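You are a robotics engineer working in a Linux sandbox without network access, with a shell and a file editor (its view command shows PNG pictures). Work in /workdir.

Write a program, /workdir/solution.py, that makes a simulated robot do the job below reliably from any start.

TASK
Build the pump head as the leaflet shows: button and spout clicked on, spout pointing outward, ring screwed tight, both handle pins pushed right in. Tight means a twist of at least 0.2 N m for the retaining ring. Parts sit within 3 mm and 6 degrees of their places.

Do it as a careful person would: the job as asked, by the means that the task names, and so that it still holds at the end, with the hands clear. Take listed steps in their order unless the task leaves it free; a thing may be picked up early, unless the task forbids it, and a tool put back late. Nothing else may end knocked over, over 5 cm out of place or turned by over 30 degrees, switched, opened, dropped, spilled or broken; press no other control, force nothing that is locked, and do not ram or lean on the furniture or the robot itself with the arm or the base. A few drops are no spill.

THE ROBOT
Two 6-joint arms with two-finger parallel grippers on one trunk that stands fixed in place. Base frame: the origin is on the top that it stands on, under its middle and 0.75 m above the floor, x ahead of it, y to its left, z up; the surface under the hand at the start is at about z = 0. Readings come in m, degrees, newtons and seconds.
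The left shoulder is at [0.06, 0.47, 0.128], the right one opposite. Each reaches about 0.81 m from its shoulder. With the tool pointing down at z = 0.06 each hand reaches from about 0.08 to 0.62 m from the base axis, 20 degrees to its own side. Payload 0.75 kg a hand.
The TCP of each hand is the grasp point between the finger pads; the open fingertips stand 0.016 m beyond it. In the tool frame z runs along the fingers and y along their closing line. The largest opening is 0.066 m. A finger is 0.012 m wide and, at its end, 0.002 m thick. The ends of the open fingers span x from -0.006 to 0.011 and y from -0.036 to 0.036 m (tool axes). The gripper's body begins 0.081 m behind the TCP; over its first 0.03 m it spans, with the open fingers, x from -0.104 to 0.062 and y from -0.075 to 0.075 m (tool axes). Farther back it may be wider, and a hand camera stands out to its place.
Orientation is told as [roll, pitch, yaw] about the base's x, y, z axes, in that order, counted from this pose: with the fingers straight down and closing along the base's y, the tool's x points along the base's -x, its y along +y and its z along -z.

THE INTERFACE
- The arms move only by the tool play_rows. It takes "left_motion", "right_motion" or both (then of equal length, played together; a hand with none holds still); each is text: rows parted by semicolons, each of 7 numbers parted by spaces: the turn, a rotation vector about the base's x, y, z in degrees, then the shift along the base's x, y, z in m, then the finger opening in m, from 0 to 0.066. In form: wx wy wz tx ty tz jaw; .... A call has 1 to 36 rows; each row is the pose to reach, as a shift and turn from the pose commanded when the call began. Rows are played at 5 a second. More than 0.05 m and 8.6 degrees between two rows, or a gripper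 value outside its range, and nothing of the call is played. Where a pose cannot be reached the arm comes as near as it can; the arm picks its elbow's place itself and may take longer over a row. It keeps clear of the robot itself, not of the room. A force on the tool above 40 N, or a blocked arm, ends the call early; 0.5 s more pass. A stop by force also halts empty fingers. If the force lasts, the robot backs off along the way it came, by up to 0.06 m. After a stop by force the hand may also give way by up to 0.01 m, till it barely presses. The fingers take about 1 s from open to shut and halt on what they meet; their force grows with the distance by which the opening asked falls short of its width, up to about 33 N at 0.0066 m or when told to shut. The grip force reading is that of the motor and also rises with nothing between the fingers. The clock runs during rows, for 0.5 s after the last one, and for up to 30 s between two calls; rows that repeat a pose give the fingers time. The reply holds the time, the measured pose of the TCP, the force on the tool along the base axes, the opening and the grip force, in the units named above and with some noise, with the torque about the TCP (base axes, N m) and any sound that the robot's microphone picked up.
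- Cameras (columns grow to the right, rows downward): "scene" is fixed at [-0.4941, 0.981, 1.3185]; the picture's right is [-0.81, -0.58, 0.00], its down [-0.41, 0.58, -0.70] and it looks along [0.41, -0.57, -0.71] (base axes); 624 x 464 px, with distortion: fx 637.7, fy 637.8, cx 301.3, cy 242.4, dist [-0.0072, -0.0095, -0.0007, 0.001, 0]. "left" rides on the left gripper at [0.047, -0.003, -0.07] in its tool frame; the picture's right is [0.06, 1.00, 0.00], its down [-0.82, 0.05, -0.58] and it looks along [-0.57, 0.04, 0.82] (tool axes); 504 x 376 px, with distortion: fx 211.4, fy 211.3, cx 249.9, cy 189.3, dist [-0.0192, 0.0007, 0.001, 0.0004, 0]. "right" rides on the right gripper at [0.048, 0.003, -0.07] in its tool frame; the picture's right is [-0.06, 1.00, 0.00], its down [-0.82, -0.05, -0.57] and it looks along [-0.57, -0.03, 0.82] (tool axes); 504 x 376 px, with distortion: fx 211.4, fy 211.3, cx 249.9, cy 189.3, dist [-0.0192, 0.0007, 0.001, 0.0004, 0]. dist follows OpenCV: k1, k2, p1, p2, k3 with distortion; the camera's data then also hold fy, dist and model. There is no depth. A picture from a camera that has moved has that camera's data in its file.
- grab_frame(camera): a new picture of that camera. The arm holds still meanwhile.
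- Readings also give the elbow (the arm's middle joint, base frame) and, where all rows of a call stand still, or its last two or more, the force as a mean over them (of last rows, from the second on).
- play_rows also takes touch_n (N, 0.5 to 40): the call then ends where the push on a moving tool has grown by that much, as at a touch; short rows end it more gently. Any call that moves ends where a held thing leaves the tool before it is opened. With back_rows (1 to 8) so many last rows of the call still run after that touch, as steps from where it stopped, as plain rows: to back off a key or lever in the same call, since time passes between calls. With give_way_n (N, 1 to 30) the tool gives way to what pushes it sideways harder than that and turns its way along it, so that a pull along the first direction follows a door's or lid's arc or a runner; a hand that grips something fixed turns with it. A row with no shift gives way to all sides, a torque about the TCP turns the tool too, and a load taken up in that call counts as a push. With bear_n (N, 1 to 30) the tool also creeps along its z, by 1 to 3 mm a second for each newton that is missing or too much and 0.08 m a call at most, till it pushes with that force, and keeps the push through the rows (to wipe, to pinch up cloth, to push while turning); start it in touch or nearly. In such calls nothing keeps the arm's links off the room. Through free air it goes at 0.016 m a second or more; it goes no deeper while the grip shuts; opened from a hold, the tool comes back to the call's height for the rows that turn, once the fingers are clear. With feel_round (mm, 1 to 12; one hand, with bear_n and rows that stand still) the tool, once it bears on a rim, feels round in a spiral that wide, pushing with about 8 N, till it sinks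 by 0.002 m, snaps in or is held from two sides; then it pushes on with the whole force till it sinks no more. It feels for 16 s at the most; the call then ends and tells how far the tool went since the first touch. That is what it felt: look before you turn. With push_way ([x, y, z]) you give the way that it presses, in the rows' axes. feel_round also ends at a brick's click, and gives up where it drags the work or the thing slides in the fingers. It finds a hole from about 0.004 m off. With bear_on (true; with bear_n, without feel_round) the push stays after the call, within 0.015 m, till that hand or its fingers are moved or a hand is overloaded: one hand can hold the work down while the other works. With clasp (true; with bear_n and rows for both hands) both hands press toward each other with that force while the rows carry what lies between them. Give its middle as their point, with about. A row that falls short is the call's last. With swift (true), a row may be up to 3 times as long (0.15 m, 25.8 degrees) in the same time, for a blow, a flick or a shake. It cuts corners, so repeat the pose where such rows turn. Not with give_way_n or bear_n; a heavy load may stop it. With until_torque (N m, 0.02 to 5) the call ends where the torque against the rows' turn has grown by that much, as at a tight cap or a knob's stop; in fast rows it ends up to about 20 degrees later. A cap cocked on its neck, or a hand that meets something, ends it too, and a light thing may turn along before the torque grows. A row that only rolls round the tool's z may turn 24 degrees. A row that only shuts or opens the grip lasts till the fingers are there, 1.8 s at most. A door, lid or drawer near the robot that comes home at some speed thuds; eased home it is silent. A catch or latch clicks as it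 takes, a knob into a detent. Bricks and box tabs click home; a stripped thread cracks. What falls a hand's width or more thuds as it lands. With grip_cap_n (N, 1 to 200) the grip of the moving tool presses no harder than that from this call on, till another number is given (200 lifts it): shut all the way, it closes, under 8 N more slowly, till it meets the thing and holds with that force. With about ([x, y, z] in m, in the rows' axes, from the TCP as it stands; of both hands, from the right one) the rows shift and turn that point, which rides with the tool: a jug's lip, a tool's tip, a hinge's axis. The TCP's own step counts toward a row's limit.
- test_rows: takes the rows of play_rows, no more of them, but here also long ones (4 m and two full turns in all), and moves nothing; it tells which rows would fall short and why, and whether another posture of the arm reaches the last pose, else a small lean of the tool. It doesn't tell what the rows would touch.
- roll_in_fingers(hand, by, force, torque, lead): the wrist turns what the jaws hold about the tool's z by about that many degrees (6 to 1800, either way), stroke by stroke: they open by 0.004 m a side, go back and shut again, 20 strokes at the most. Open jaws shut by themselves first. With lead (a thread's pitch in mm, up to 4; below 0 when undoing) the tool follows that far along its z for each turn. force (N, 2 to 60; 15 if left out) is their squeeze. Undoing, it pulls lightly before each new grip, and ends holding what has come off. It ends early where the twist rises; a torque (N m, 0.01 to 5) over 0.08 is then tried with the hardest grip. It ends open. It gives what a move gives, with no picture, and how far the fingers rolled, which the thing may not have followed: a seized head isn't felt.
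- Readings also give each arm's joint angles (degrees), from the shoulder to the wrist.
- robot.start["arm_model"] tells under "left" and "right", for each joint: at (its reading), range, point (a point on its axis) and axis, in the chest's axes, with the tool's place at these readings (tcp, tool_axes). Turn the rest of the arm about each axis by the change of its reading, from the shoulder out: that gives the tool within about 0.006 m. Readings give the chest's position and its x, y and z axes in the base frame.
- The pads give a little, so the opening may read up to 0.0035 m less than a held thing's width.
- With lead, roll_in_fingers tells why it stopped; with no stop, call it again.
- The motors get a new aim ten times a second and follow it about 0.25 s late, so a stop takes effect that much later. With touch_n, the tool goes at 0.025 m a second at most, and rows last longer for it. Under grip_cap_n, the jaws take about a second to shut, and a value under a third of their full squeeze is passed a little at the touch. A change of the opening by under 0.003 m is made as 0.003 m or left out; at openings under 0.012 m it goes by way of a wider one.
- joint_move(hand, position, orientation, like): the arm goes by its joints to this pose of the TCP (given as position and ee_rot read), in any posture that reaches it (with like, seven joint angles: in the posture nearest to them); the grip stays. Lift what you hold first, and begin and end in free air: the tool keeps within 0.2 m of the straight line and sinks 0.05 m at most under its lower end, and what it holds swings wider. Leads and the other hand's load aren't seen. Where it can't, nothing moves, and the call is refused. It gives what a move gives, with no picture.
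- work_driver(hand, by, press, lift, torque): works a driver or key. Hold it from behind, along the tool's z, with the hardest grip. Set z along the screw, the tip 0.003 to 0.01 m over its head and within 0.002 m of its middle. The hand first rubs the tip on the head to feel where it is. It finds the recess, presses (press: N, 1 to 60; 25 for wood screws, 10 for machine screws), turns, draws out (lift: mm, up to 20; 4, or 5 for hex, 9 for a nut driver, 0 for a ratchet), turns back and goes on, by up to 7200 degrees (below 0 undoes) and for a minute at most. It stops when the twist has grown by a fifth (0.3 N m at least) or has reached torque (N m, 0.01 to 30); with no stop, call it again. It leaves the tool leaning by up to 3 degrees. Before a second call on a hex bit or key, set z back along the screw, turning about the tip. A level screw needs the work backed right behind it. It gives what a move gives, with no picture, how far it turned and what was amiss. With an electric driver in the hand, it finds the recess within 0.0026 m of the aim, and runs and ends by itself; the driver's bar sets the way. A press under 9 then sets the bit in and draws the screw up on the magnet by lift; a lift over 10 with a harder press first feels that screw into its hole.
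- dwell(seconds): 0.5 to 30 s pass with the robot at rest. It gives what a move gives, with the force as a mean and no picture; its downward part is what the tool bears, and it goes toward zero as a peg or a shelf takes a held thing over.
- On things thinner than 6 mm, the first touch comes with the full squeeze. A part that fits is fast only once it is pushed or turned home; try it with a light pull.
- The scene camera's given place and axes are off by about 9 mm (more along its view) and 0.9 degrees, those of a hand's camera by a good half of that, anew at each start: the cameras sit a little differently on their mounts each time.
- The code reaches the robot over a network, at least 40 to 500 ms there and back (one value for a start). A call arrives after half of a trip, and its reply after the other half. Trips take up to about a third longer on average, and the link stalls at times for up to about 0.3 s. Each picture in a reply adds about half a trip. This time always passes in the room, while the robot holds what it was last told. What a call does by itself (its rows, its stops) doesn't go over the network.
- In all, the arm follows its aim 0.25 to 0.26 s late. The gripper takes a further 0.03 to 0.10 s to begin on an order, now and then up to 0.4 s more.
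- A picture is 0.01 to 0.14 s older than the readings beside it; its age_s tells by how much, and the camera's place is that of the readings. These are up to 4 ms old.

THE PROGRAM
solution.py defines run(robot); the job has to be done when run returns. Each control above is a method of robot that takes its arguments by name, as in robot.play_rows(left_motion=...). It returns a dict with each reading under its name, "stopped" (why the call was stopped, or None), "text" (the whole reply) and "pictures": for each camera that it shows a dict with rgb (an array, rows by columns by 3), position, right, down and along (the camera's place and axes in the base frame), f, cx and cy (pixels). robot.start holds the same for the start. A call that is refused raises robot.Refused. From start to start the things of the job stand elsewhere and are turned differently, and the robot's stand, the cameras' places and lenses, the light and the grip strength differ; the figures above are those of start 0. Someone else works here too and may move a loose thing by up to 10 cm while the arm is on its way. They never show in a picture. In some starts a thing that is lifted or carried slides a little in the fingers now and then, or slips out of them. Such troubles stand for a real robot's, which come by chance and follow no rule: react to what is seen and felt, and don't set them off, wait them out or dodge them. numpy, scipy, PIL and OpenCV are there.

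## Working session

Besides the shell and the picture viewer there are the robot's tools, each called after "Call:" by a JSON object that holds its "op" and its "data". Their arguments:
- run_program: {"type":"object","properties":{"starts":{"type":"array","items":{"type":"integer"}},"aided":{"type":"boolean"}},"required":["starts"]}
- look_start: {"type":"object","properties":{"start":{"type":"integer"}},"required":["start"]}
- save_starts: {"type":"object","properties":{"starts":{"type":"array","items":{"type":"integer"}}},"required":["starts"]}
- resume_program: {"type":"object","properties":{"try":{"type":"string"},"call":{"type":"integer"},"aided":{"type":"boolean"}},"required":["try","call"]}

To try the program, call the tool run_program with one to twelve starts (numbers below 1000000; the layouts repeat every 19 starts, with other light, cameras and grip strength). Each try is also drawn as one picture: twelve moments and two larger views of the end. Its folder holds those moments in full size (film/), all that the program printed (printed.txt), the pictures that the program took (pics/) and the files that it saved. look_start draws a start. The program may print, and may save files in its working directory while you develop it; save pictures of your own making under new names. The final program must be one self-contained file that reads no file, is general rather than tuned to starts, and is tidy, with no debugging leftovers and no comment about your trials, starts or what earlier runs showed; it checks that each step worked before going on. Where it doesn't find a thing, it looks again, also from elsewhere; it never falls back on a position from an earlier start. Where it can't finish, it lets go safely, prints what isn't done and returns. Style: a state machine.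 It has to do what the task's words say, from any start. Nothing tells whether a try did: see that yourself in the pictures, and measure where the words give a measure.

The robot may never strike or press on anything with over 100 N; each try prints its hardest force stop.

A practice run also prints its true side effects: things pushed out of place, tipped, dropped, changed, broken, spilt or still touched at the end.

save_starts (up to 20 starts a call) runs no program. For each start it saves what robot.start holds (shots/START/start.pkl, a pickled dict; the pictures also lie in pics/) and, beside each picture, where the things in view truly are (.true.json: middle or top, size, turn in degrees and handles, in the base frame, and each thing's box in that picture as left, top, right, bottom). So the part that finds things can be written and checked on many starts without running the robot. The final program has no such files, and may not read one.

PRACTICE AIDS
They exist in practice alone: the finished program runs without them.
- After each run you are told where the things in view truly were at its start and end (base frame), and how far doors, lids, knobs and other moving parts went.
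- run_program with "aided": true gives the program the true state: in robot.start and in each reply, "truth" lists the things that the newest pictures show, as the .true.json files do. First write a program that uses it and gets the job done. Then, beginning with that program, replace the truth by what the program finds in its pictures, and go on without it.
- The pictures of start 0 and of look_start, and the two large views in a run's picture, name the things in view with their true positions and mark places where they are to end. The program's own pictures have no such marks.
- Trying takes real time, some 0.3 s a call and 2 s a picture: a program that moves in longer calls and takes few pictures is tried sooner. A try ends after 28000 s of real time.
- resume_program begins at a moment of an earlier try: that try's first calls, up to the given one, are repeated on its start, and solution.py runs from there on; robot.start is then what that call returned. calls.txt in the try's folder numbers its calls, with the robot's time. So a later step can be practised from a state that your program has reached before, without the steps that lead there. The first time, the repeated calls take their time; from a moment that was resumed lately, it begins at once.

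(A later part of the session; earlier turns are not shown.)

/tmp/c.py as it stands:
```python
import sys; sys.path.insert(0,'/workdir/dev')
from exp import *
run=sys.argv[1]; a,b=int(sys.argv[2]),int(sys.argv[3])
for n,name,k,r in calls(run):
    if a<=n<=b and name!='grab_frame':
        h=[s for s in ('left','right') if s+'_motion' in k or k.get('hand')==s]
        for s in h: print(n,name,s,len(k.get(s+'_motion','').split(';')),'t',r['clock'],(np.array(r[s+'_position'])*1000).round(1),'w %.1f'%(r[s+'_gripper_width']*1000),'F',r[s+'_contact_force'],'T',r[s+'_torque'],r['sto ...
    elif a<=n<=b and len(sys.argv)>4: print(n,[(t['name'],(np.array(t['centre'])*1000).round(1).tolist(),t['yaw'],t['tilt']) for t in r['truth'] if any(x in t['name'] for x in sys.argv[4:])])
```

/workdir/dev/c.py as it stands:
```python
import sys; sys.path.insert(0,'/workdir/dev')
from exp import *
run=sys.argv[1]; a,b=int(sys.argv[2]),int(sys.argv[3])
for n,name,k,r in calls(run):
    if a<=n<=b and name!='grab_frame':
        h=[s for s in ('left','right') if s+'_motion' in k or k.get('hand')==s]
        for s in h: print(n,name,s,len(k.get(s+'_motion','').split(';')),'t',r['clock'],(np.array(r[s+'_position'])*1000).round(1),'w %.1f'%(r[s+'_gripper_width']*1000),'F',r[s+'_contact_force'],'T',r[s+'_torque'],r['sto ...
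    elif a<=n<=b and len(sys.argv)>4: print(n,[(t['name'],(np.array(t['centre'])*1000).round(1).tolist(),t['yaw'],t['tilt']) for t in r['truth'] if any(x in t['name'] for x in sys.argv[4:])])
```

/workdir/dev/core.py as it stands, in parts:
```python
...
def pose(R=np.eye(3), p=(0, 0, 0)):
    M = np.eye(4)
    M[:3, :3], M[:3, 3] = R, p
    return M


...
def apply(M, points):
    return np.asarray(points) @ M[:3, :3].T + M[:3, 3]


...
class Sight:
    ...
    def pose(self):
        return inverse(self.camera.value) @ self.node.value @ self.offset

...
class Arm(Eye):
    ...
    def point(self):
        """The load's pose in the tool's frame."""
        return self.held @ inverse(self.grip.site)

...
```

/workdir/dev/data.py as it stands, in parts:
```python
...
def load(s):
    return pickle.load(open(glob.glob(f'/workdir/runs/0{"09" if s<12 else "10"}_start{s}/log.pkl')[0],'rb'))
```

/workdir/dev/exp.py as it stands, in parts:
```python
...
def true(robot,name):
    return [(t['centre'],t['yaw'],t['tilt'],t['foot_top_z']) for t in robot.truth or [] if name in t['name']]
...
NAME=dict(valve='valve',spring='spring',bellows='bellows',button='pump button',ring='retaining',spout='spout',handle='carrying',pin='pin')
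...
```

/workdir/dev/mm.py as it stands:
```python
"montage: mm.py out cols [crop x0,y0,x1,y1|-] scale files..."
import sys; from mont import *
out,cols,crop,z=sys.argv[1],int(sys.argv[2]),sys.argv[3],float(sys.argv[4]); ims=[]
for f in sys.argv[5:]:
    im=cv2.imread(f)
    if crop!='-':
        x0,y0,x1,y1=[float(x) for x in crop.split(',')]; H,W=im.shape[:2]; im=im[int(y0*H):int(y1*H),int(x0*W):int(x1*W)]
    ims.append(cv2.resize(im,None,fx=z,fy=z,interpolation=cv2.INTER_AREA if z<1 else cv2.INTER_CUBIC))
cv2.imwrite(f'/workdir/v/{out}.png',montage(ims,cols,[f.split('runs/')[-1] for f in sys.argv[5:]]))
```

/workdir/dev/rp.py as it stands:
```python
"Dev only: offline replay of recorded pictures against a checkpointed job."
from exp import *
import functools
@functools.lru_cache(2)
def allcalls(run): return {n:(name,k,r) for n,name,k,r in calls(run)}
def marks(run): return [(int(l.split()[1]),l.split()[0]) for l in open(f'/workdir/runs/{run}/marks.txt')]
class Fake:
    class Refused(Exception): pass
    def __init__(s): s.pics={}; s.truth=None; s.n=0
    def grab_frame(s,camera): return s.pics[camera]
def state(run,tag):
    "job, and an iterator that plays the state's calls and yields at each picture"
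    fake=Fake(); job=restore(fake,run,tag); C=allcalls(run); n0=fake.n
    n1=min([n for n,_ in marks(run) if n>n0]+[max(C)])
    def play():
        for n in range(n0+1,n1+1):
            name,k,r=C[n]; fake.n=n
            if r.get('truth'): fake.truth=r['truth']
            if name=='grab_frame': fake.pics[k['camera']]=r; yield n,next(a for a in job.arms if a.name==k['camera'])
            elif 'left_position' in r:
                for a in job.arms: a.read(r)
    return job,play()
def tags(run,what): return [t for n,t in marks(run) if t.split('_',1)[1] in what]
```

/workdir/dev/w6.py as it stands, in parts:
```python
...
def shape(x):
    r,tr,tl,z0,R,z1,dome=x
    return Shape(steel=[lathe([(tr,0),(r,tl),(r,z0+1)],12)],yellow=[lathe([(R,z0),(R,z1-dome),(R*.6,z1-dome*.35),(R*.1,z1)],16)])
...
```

View /workdir/v/a.png

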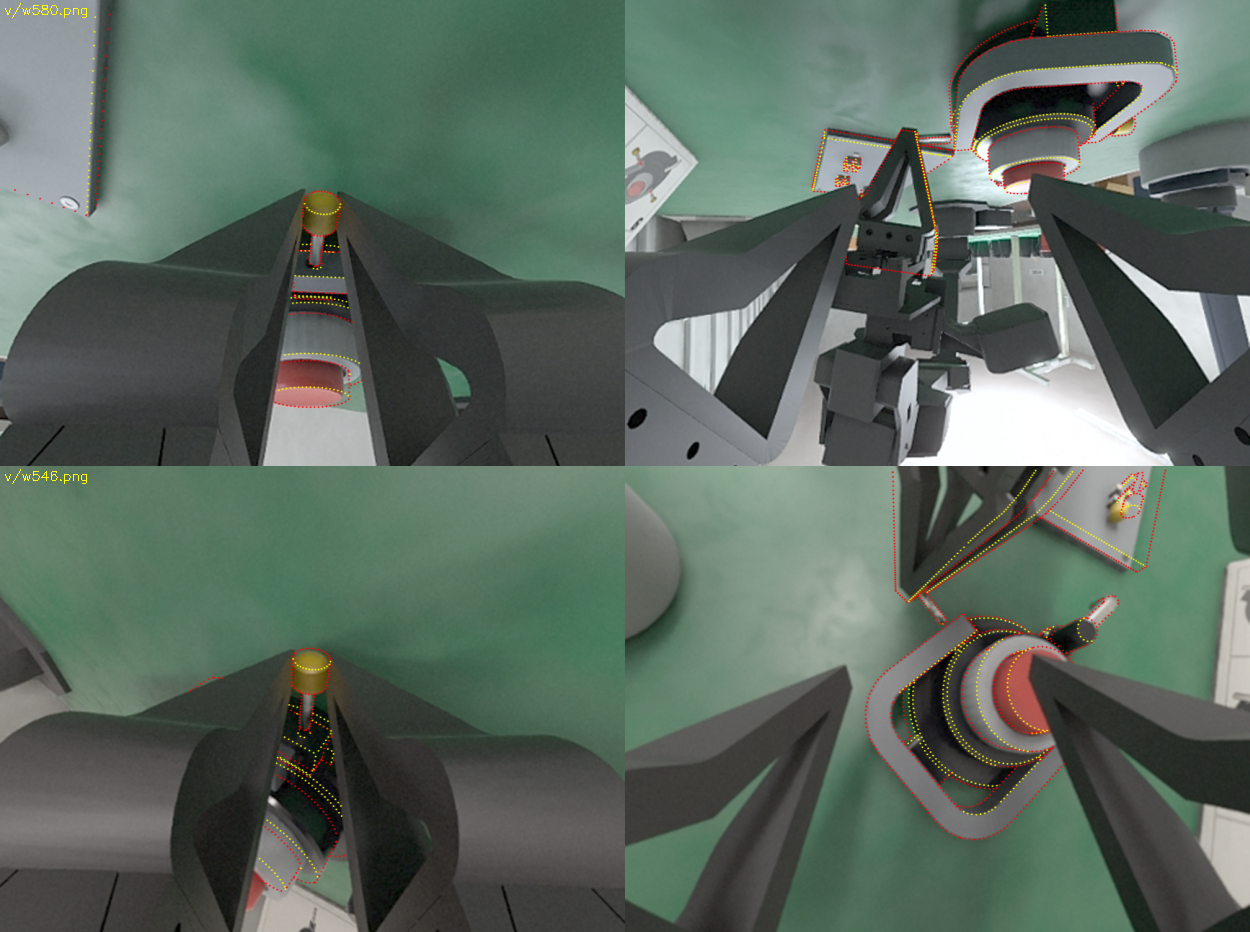

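```bash
cd /workdir/dev; export OMP_NUM_THREADS=1 OPENBLAS_NUM_THREADS=1; cat > k1.py <<'EOF'
"reckoned against true position of the held part"
from rp import *
run,tag=sys.argv[1:3]; job,it=state(run,tag); arm=job.option.arm; k=0
for n,a in it:
    if a is arm:
        c=apply(arm.pose()@arm.point(),arm.load.shape.centre)/MM; T=true(job.robot,NAME[job.part.kind]); H=true(job.robot,'housing')
        if not T or not H: continue
        t=min(T,key=lambda t:np.linalg.norm(np.array(t[0])/MM-c)); k+=1
        print(n,c.round(1),'true-reck',(np.array(t[0])/MM-c).round(1),t[1],t[2],'H',(np.array(H[0][0][:2])/MM).round(),H[0][1],'q',(arm.q/DEG).round(1),'F',arm.force)
        if k>=int(sys.argv[3]): break
print('pump',(job.pump.value[:3,3]/MM).round(1))
EOF
python3 k1.py 035_start14 555_insert 12; python3 k1.py 035_start17 526_insert 3
```

```text
565 [340.8  40.2  94.6] true-reck [ 6.2 -0.2  0.4] 0.0 88 H [274.   2.] -151.0 q [ 51.4  34.1  63.   10.7  82.3 -99.1] F [ 1.7 -1.1  0.4]
568 [337.2  40.3  35.6] true-reck [5.8 0.7 1.4] 21.0 89 H [274.   2.] -151.0 q [  51.4   37.    69.6   11.7   73.8 -100.7] F [-5.1  6.  -2.9]
579 [333.4  36.8  36.9] true-reck [ 6.6 -0.8  1.1] -65.0 90 H [274.   2.] -151.0 q [  51.7   37.2   69.1   12.4   74.2 -101. ] F [ 0.8 -1.3  0.4]
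587 [333.   35.9  35.2] true-reck [6.  0.1 0.8] 9.0 89 H [274.   2.] -151.0 q [  52.    37.2   69.5   11.8   73.5 -100. ] F [-2.9  4.5 -1.6]
590 [335.4  36.3  36.4] true-reck [5.6 0.7 0.6] -71.0 90 H [274.   2.] -151.0 q [  51.5   37.2   69.3   12.6   73.5 -100.8] F [ 1.3 -2.5 -0.5]
593 [331.6  33.   37.8] true-reck [ 6.4 -0.   1.2] -12.0 90 H [274.   2.] -151.0 q [  52.2   37.5   68.4   12.2   74.5 -100.2] F [-3.6  5.1 -1.7]
596 [326.5  29.2  36.9] true-reck [5.5 0.8 1.1] -29.0 90 H [268.  -1.] -151.0 q [ 52.9  37.5  68.5  12.2  74.1 -99.8] F [ 1.7 -1.2 -0.8]
607 [332.   30.1  40. ] true-reck [ 7.  -0.1 -0. ] -43.0 90 H [268.  -1.] -151.0 q [  52.3   38.1   66.9   12.2   75.4 -101.2] F [ 5.2 -5.1  2.5]
617 [330.9  30.8  39. ] true-reck [6.1 0.2 1. ] -43.0 90 H [268.  -1.] -151.0 q [  52.4   38.    67.3   12.2   75.3 -101. ] F [-2.1  3.3 -1.1]
626 [331.4  31.7  37.6] true-reck [5.6 0.3 0.4] -89.0 90 H [268.  -1.] -151.0 q [  52.2   38.    67.6   12.4   75.  -101.5] F [-2.8  3.2 -2.5]
629 [326.7  28.4  36.8] true-reck [6.3 0.6 0.2] -1.0 90 H [268.  -1.] -151.0 q [  52.9   38.    67.7   12.1   74.8 -100.7] F [ 2.8 -3.1 -0.9]
632 [321.6  25.4  36.9] true-reck [6.4 0.6 1.1] -24.0 90 H [263.  -4.] -152.0 q [  53.5   37.8   68.1   12.3   74.4 -100.1] F [-1.1  2.  -1.9]
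pump [270.8   1.    1.5]
536 [183.   43.4  92.8] true-reck [-3.   7.6  1.2] -112.0 94 H [249.   9.] 149.0 q [ 68.    4.  116.6  23.7  37.9  17.1] F [ 0.3 -0.4 -0.7]
540 [182.4  55.6  21.8] true-reck [-3.4  7.4  1.2] -112.0 94 H [249.   9.] 149.0 q [ 67.1  10.8 124.   38.2  27.4  -1. ] F [ 0.5 -0.1 -0.9]
545 [190.1  48.5  18. ] true-reck [-3.1  7.5  1. ] -118.0 91 H [249.   9.] 149.0 q [ 65.4  13.6 120.2  37.4  31.6  -1. ] F [-1.4  3.5 -1.7]
pump [251.7   2.5   0.1]
```

```bash
cd /workdir; python3 dev/mm.py a 1 - 0.9 v/z569.png v/z580.png >/dev/null; python3 dev/c.py 035_start14 567 580 | cut -c1-110
```

```text
567 play_rows left 13 t 1101.7 [351.4  42.9  50. ] w 11.5 F [-5.1, 6.0, -2.9] T [-0.12, -0.21, 0.06]  []
570 play_rows left 5 t 1104.6 [349.2  40.3  50.2] w 11.5 F [-2.5, 2.8, -1.2] T [-0.18, -0.15, 0.1]  []
571 play_rows left 5 t 1106.4 [348.5  40.   50.6] w 11.5 F [-5.7, 5.8, -2.6] T [-0.12, -0.21, 0.05]  []
572 play_rows left 5 t 1108.1 [348.3  39.9  50.5] w 11.5 F [-4.3, 6.2, -1.7] T [-0.16, -0.2, 0.03]  []
573 play_rows left 5 t 1109.9 [348.4  39.9  50.7] w 11.5 F [-0.7, 1.4, -1.8] T [-0.03, -0.06, -0.02]  []
574 play_rows left 5 t 1111.6 [348.2  39.3  50.9] w 11.5 F [0.7, -0.7, 0.4] T [0.21, 0.07, -0.06]  []
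575 play_rows left 5 t 1113.5 [347.4  37.8  50.6] w 11.5 F [4.3, -5.7, -0.3] T [0.2, 0.12, -0.06]  []
576 play_rows left 5 t 1115.2 [348.1  40.2  49.9] w 11.5 F [-3.7, 4.8, -1.5] T [-0.17, -0.19, 0.02]  []
577 play_rows left 5 t 1117.0 [348.4  39.5  50.5] w 11.5 F [1.9, -2.9, 0.1] T [0.14, 0.18, -0.03]  []
578 play_rows left 5 t 1118.8 [347.8  39.4  51.1] w 11.5 F [0.8, -1.3, 0.4] T [0.15, 0.07, -0.04]  []
```

View /workdir/v/a.png

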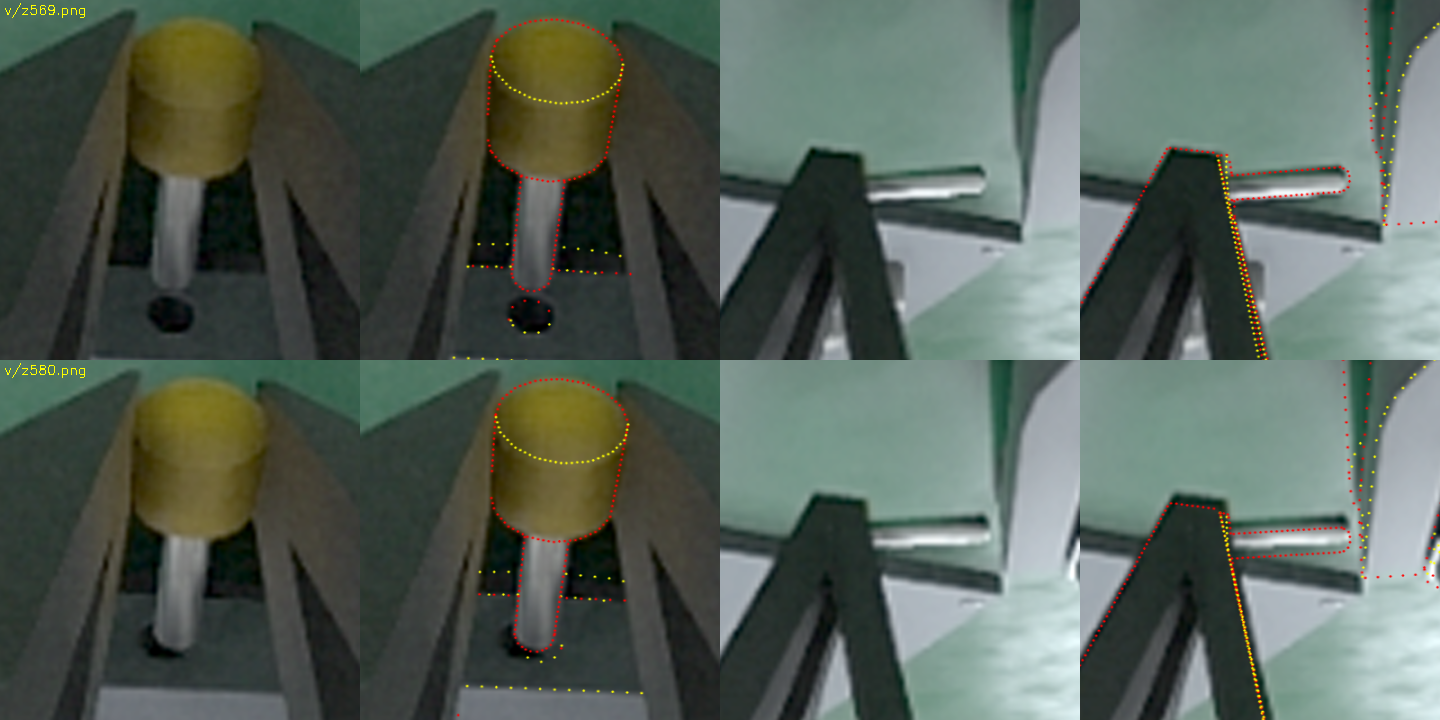

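```bash
cd /workdir; wc -l src/*; ls runs | tail -20; ls dev
```

```text
    18 src/00_head.py
    82 src/10_poses.py
    97 src/20_mesh.py
    74 src/30_models.py
   168 src/40_views.py
   170 src/50_fit.py
   226 src/55_search.py
    62 src/60_kinematics.py
   113 src/65_eye.py
   239 src/70_arm.py
    79 src/75_grips.py
   270 src/80_bench.py
   230 src/82_plans.py
    84 src/85_hands.py
   169 src/88_fitting.py
   214 src/90_job.py
  2295 total
034_start0
034_start1
034_start10
034_start2
034_start3
034_start4
034_start5
034_start6
034_start7
034_start8
035_start11
035_start12
035_start13
035_start14
035_start15
035_start16
035_start17
035_start18
035_start5
035_start9
__pycache__
ba
c.py
cal.py
core.py
cover.py
crops.py
cu.py
d1.py
d2.py
d3.py
d4.py
d5.py
d6.py
data.py
dims.pkl
dims.py
e1.py
ed.py
exp.py
f2.py
fing0.py
fing1.py
fric.npy
fric.py
fric0.py
fric2.py
fric3.py
fric4.py
fric5.py
g1.py
h3.py
h4.py
hand.py
hous.pkl
hous1.py
hous2.py
k1.py
k2.py
k3.py
k4.py
k5.py
kin.py
lay.py
lined.py
lint.py
m1.py
m2.py
mm.py
models.py
mont.py
p1.py
pf.py
pl.py
rob.py
rp.py
runner.py
s1.py
s2.py
s3.py
s4.py
s5.py
s6.py
s7.py
spy.py
t1.py
t2.py
t3.py
t4.py
t5.py
t6.py
t7.py
t8.py
tab.py
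tl.py
tray0.py
vis.py
w1.py
w2.py
w3.py
w4.py
w5.py
w6.py
w7.py
```

```bash
cd /workdir; cat src/88_fitting.py src/90_job.py
```

```text
# ------------------------------------------------------------------------------------- fitting the parts

PUSHES = 10, 16, 22                                          # N, tried in turn on a part that clicks
PINCHES = 8, 12, 16, 22                                      # N; the last only if the others were not enough
LAG = 2.4                                                    # mm; a load that lags more than this has met something
TIGHT = 0.25                                                 # N m as read, with the wrist's own friction


class Fitter(Hands):
    """While one hand fits a part, the other looks on from the side."""

    def tool_at(self, arm, seat, out=0):
        """The tool's pose when the load is some millimetres out of a seat."""
        return self.pump.value @ seat @ shift(z=out) @ inverse(arm.point())

    def off(self, thing, seat):
        """How far a thing is from a seat, in mm and degrees along the seat's axes."""
        return gap(inverse(self.pump.value @ seat) @ thing.value, np.eye(4)) / UNITS

    def post(self, option):
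        """Posts the other hand to watch the load go to its seat; on its way it looks whether the pump is still there."""
        arm, watcher = option.arm, option.arm.other
        for height in (SAFE_HEIGHT, 0):
            _, M = self.lookout_for(option)
            if M is None:
                raise Trouble(f'the {watcher.name} hand finds no place to look on')
            q = watcher.raised(M, height)
            self.travel(watcher, M if q is None else watcher.tool(q), OPEN)
            self.fit(self.pump, [watcher.look()], 25, turns=range(-6, 7, 2))
        self.lookout = None
        self.watch(arm, drift=6)

    def watch(self, arm, drift=0.5, free=True):
        """Finds the load and the pump in the pictures of both hands at once, as the working arm's joints have them.

        The arm's reckoning may have drifted by some millimetres since the last time. Only a load that is free
        of the pump is seen well enough to tell whether it has slipped."""
        own, far = arm.look(), arm.other.look(self.lookout)
        pump, reckoned, load = self.pump, own.camera.value, LoadFit(arm, own, [own, far])
        mouth = apply(self.option.seat, FITS[self.part.kind].entry * MM * EZ)

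        def nearness(points, contour):
            return 1 + 5 * ramp(np.linalg.norm(points - mouth, axis=1) / MM, 25, 8)

        arm.other.cover(far)
        fixture = [Sight(view, pump.shape, pump, choose=nearness, most=2 * MOST) for view in (far, own)]
        fingers = arm.hand_sights(far, own.camera)
        sights = fixture + load.sights + fingers
        if self.lookout:
            ties = [tie(pump, pump.value, [3, 3, 0.1, 0.05, 0.05, 2])]
        else:
            ties = [pump.resting(), tie(far.camera, far.camera.value, [1, 1, 3, 0.7, 0.7, 0.7])]
            slide(load.sights + fixture + fingers, [load.site.value], grid(*[(15, 1.5)] * 3) * MM, [own.camera], 2)
        ties.append(tie(own.camera, own.camera.value, np.repeat([drift, 0.1 + drift / 10], 3)))
        adjust(sights, ties + [load.tie(SNUG)])
        improve(sights, ties + [load.tie(SNUG)], lambda: slide(
            sights, [pump.spun(a) for a in range(-6, 7, 2)], grid((8, 1), (8, 1), (0, 1)) * MM), 0.03, fixture)
        slipped = free and improve(sights, ties + [load.tie(SLIPPED)], lambda: load.search(sights), 0.03, load.sights)
        if mean_score(fixture) < 0.22:
            raise Lost(pump)
        load.take_over(slipped)
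        for node in (pump, far.camera, own.camera):
            node.value = reckoned @ inverse(own.camera.value) @ node.value
        self.lookout = fixed(far.camera)
        return own, far

    def offer(self, arm, seat, tolerance):
        """Holds the load at a pose in the housing's frame, till the pictures agree."""
        for _ in range(4):
            arm.settle(self.pump.value @ seat, tolerance, arm.point())
            self.watch(arm)
            if (abs(self.off(arm.load, seat)) < 1.3 * np.array(tolerance)).all():
                return

    def feed(self, arm, seat, stages):
        """Feeds the load toward its seat, stage by stage; returns how far it stayed short of the last."""
        for out in stages:
            arm.line(self.tool_at(arm, seat, out), speed=2.5)
            self.watch(arm, free=False)
            if self.off(arm.load, seat)[2] > out + LAG:
                break
        return self.off(arm.load, seat)[2] - stages[-1]

    def press_home(self, arm, seat, clicks):
        """Pushes the load harder and harder till it clicks; returns whether it did."""
        arm.line(self.tool_at(arm, seat), speed=2)
        for force in PUSHES:
            if arm.clicks == clicks:
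                arm.play(arm.pushing(-force * EZ, arm.point()))
        arm.play(arm.easing())
        return arm.clicks > clicks

    def measure(self, part, views):
        """Finds a released part in or over the nearest free seat; raises Lost if it is not there."""
        self.fit(self.pump, views, 5 if self.lookout else 15, turns=(0, -3, 3))
        goal = min((self.pump.value @ seat for seat in self.free_seats(part.kind)), key=lambda M: distance(M, part.value))
        sights, half = sights_of(part, views, [self.pump]), min(FITS[part.kind].entry, 24) / 2
        if sights:
            slide(sights, [goal], (grid((1, 1), (1, 1), (half + 1, 1)) + (half - 1) * EZ) * MM @ goal[:3, :3].T)
            adjust(sights, [tie(part, part.value, [1.5, 1.5, 1.5, 3, 3, 3])])
        if not shown(part, sights):
            raise Lost(part)

    def screw_stroke(self):
        """Takes the ring from above and turns it till it resists or the wrist ends; returns how far it turned freely.

        Pressing down keeps the housing from turning on the mat before the ring is tight."""
        def cost(option):
            arm, M = option.arm, self.pump.value @ option.tool
            return arm.strain(M) + np.nan_to_num(abs(arm.side * arm.readings(M)[0][5] / DEG - 160)) / 5

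        _, arm, grip, *_ = min(self.screwings(), key=cost)
        self.park(arm.other)
        M = self.pump.value @ grip.tool
        self.travel(arm, M @ shift(z=-35), OPEN)
        self.fit(self.pump, [arm.look()], 20, None)
        M = pose(M[:3, :3], apply(self.pump.value, grip.tool[:3, 3]))
        arm.way_out = M @ shift(z=-30)
        arm.line(M @ shift(z=-16))
        arm.settle(M @ shift(z=-14), [1, 1, 3, 1, 1, 10], tries=3)
        arm.line(M, speed=5)
        arm.settle(M, [0.6, 0.6, 1, 0.5, 0.5, 10])
        self.grasp(arm, self.pump, grip)
        arm.play(arm.pushing(-min(0.8 * arm.squeeze, 24) * EZ, np.eye(4)))
        twists = []
        while arm.side * arm.aim[5] > -135 * DEG and sum(twist > TIGHT for twist in twists[-2:]) < 2:
            arm.play([arm.aim - np.r_[np.zeros(5), arm.side * a * DEG] for a in (6, 12, 18, 24, 30, 30)])
            twists.append(arm.torque[2])
        arm.play(arm.easing())
        self.let_go(arm)
        return 30 * sum(twist <= TIGHT for twist in twists)

    def pinch_teams(self):
        seats = FITS['pin'].seats
        return [[self.pokings(arm, seat) for arm, seat in zip(self.arms, order)] for order in (seats, seats[::-1])]

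    def pin_out(self, seat):
        """How far the pin in a seat stands out of it."""
        return min(distance(M, seat) for thing, M in self.fitted.items() if thing.kind == 'pin')

    def pinch_pins(self, forces):
        """Pushes both pins in at once with the fingertips of both hands, so that each hand backs the other."""
        pokes = min(([self.easiest(role) for role in team] for team in self.pinch_teams()),
                    key=lambda team: sum(map(first, team)))
        if any(poke is None for _, poke in pokes):
            raise Trouble('the pins cannot be reached from both sides')
        (left, right), pokes, touches = self.arms, [poke for _, poke in pokes], []

        def tool(poke, out):
            return self.pump.value @ pose(p=poke.seat[:3, 2] * (self.pin_out(poke.seat) + out) * MM) @ poke.tool

        self.park(right)
        for arm, poke in zip(self.arms, pokes):
            M = pose(tool(poke, 0)[:3, :3], self.pump.centre()) @ shift(z=-120)
            self.travel(arm, arm.tool(arm.raised(M, 0)), OPEN)
            self.fit(self.pump, [arm.look()], 20 if arm is left else 10, (0, -3, 3))
            self.travel(arm, tool(poke, 20) @ shift(z=-15), 0, floor=0)
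            arm.way_out = arm.pose()
            arm.line(tool(poke, 7))
            arm.settle(tool(poke, 3), [1, 1, 1, 3, 3, 3])
            touches.append(tool(poke, -0.5))
        for arm, M in zip(self.arms, touches):
            arm.line(M, speed=2)
        for force in forces:
            aims = [poke.arm.pushing(-force * (self.pump.value @ poke.seat)[:3, 2], poke.grip.site) for poke in pokes]
            left.play(aims[0], others=aims[1])
        left.play(left.easing(), others=right.easing())
        for arm in self.arms:
            arm.leave()
# -------------------------------------------------------------------------------------- the state machine

STEPS = ['valve', 'spring', 'bellows', 'button', 'ring', 'screw', 'spout', 'handle', 'pin', 'pin', 'pinch']
WORDS = {'screw': 'the ring is not tight', 'pinch': 'the pins are not pushed right in'}
LEAD, SCREWED = 3.7, 46.5                                    # the ring's travel in a turn, and its height when tight
MOST_TROUBLES = 8                                            # for one step


class Job(Fitter):
    """Each state does one thing, checks it and returns the next state. Any trouble leads to the state recover."""

    def __init__(self, robot):
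        super().__init__(robot)
        self.steps = list(STEPS)                             # those that are left
        self.troubles, self.tries = collections.Counter(), collections.Counter()      # by the number of steps left
        self.option = self.lookout = None

    def advance(self, state):
        try:
            return state()
        except (Trouble, self.robot.Refused) as trouble:
            print(f'{state.__name__}: {trouble}')
            return self.recover if self.count(self.troubles) < MOST_TROUBLES else self.finish

    def count(self, counter):
        """Counts one more event for the present step; returns how many there were before."""
        counter[len(self.steps)] += 1
        return counter[len(self.steps)] - 1

    def teams(self):
        """The work for which the pump has to stand well now; with a loose ring on it, it cannot be moved."""
        if not self.part:
            return self.pinch_teams()
        return [[self.fittings(self.part)] + [self.screwings()[::9]] * ('screw' in self.steps)]

    def confirm(self, part, views):
        """Ends a part's step if the views show it in a seat."""
        self.measure(part, views)
        seat = self.seat_of(part)
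        if seat is None:
            raise Trouble(f'the {part.kind} is not in its seat')
        self.join(part, seat @ shift(z=max(self.off(part, seat)[2], 0) * (part.kind == 'pin')))
        self.steps.pop(0)

    def survey(self):
        self.take_stock()
        return self.choose

    def choose(self):
        """Decides from the facts what comes next."""
        if not self.steps:
            return self.finish
        self.part = self.thing(self.steps[0])
        if self.pump.lost or self.part and self.part.lost:
            return self.search
        if self.part and not self.holder(self.part) and self.seat_of(self.part) is not None:
            return self.check
        return self.screw if self.steps[0] == 'screw' else self.arrange

    def search(self):
        """Looks for a thing that is not where it was: first near there, then all over the bench."""
        thing = self.pump if self.pump.lost else self.part
        hints = [self.pump.value @ seat @ shift(z=out) for seat in self.free_seats(thing.kind)
                 for out in (0, *FITS[thing.kind].stages)] if thing is self.part else []
        thing.searches += 1
        if thing.searches % 3:
            self.locate(thing, self.overlook(thing.centre(), 3), 0.18, hints)
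        if thing.lost:
            for arm in self.arms:
                self.park(arm)
            self.locate(thing, [view for arm in self.free_arms() for view in self.sweep(arm)], hints=hints)
        if thing.lost:
            raise Trouble(f'the {thing.kind} is nowhere to be seen')
        return self.choose

    def arrange(self):
        """Moves or turns the pump if the next step is hard to do where it stands."""
        laden = self.part and not self.holder(self.part) and self.on_pump(self.part)
        move = None if laden else self.pump_move(self.teams())
        if move:
            arm, grip, goal = move
            self.take(arm, self.pump, grip)
            self.set_down(arm, goal)
            self.fit(self.pump, [arm.look()])
        return self.fetch if self.part else self.pinch

    def fetch(self):
        """Gets the next part into a hand that can fit it."""
        _, self.option = self.easiest(self.fittings(self.part))
        if not self.option:
            return self.relay
        route = self.option.route
        if not self.holder(self.part):
            self.take(route.arm.other if route.first else route.arm, self.part, route.first or route.grip)
            return self.fetch
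        if route.first:
            self.hand_over(self.part, route)
            return self.fetch
        return self.insert

    def relay(self):
        """Lays a part that cannot be fitted from where it is in an easier place."""
        holds = self.holds(self.part, SHIFTING[self.part.kind] + FITTING[self.part.kind])
        if not holds or self.count(self.troubles) >= MOST_TROUBLES:
            self.part.lost = not self.holder(self.part)
            raise Trouble(f'no grip brings the {self.part.kind} to its place')
        arm = holds[0].arm
        if not arm.load:
            self.take(arm, self.part, holds[0].grip)
        self.set_down(arm, self.free_spot(arm))
        self.fit(self.part, [arm.look()])
        return self.choose

    def insert(self):
        """Brings the part over the pump, aims it under the other hand's eye and feeds it to its seat."""
        arm, seat, kind = self.option.arm, self.option.seat, self.part.kind
        fit = FITS[kind]
        self.park(arm.other)
        self.travel(arm, self.pump.value @ self.option.above)
        self.post(self.option)
        arm.line(self.tool_at(arm, seat, fit.entry + 8), speed=8)
        arm.way_out, clicks = arm.pose(), arm.clicks
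        self.watch(arm, drift=1.5)
        for _ in range(5):
            aimed = seat @ spiral(self.count(self.tries))
            arm.line(self.tool_at(arm, aimed, fit.entry + 3), speed=4)
            self.offer(arm, aimed @ shift(z=fit.entry + 2.5), fit.tolerance)
            if self.feed(arm, aimed, fit.stages) < (9 if kind == 'pin' else LAG) or arm.clicks > clicks:
                break
        else:
            raise Trouble(f'the {kind} does not go in')
        if kind in CLICKING:
            self.part.clicked = self.press_home(arm, aimed, clicks)
            if not self.part.clicked:
                raise Trouble(f'the {kind} does not click')
        if kind == 'handle':
            arm.line(self.tool_at(arm, shift(HANDLE_GAP + 2.5) @ seat, 0.3), speed=3)
        self.let_go(arm)
        return self.check

    def check(self):
        """Looks whether the released part sits in its seat."""
        arm = self.lookout and self.option.arm
        self.confirm(self.part, [arm.look(), arm.other.look(self.lookout)] if arm else self.overlook(self.pump.centre(), 2))
        self.lookout = None
        return self.choose

    def screw(self):
        """Turns the ring by one stroke. It is tight once it resists from the start of a stroke."""
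        ring, turned = next(t for t in self.fitted if t.kind == 'ring'), self.screw_stroke()
        height = self.fitted[ring][2, 3] / MM - turned * LEAD / 360 if turned > 30 else SCREWED
        self.fitted[ring] = shift(z=max(height, SCREWED))
        self.reshape()
        if turned > 30:
            if self.count(self.tries) >= 5:
                raise Trouble('the ring does not get tight')
            return self.screw
        self.fit(self.pump, self.overlook(self.pump.centre(), 2), 10, None)
        self.steps.pop(0)
        return self.choose

    def pinch(self):
        """Pushes the pins home and looks how deep each of them is."""
        self.pinch_pins(PINCHES if self.count(self.tries) else PINCHES[:-1])
        views = self.overlook(self.pump.centre(), 2)
        for pin in [t for t in self.fitted if t.kind == 'pin']:
            self.single_out(pin)
            self.steps.insert(0, 'pin')
            self.confirm(pin, views)
        if max(self.pin_out(seat) for seat in FITS['pin'].seats) > 1.5:
            raise Trouble('a pin still stands out')
        self.steps.pop(0)
        return self.choose

    def recover(self):
        """Takes the hands out of tight places and makes sure of their aims."""
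        self.lookout = None
        for arm in self.arms:
            if arm.way_out is not None:
                arm.play(arm.easing())
                if not arm.load:
                    arm.fingers(max(arm.asked, arm.opening + 8))
                arm.leave()
            arm.home(arm.q)
        for arm in self.arms:
            if arm.load and (arm.load is not self.part or arm.load.lost):
                self.unload(arm)
        return self.choose

    def finish(self):
        """Sets down what is held, takes the hands clear and tells what is not done."""
        for arm in self.arms:
            try:
                if arm.way_out is not None and not arm.load:
                    self.let_go(arm)
                if arm.load:
                    self.unload(arm)
                self.park(arm)
            except (Trouble, self.robot.Refused) as trouble:
                print(f'finish: {trouble}')
        undone = [WORDS.get(step, f'the {step} is not fitted') for step in self.steps]
        print('Not done: ' + '; '.join(undone) if undone else 'The pump head is built.')


def spiral(tries):
    """How far aside a part is aimed: not at all at first, then at places farther and farther round its seat."""
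    return shift(*1.3 * np.sqrt(max(tries % 10 - 1, 0)) * turn(EZ, 137.5 * tries)[:2, 0])


def run(robot):
    job = Job(robot)
    state = job.survey
    while state:
        state = job.advance(state)
```

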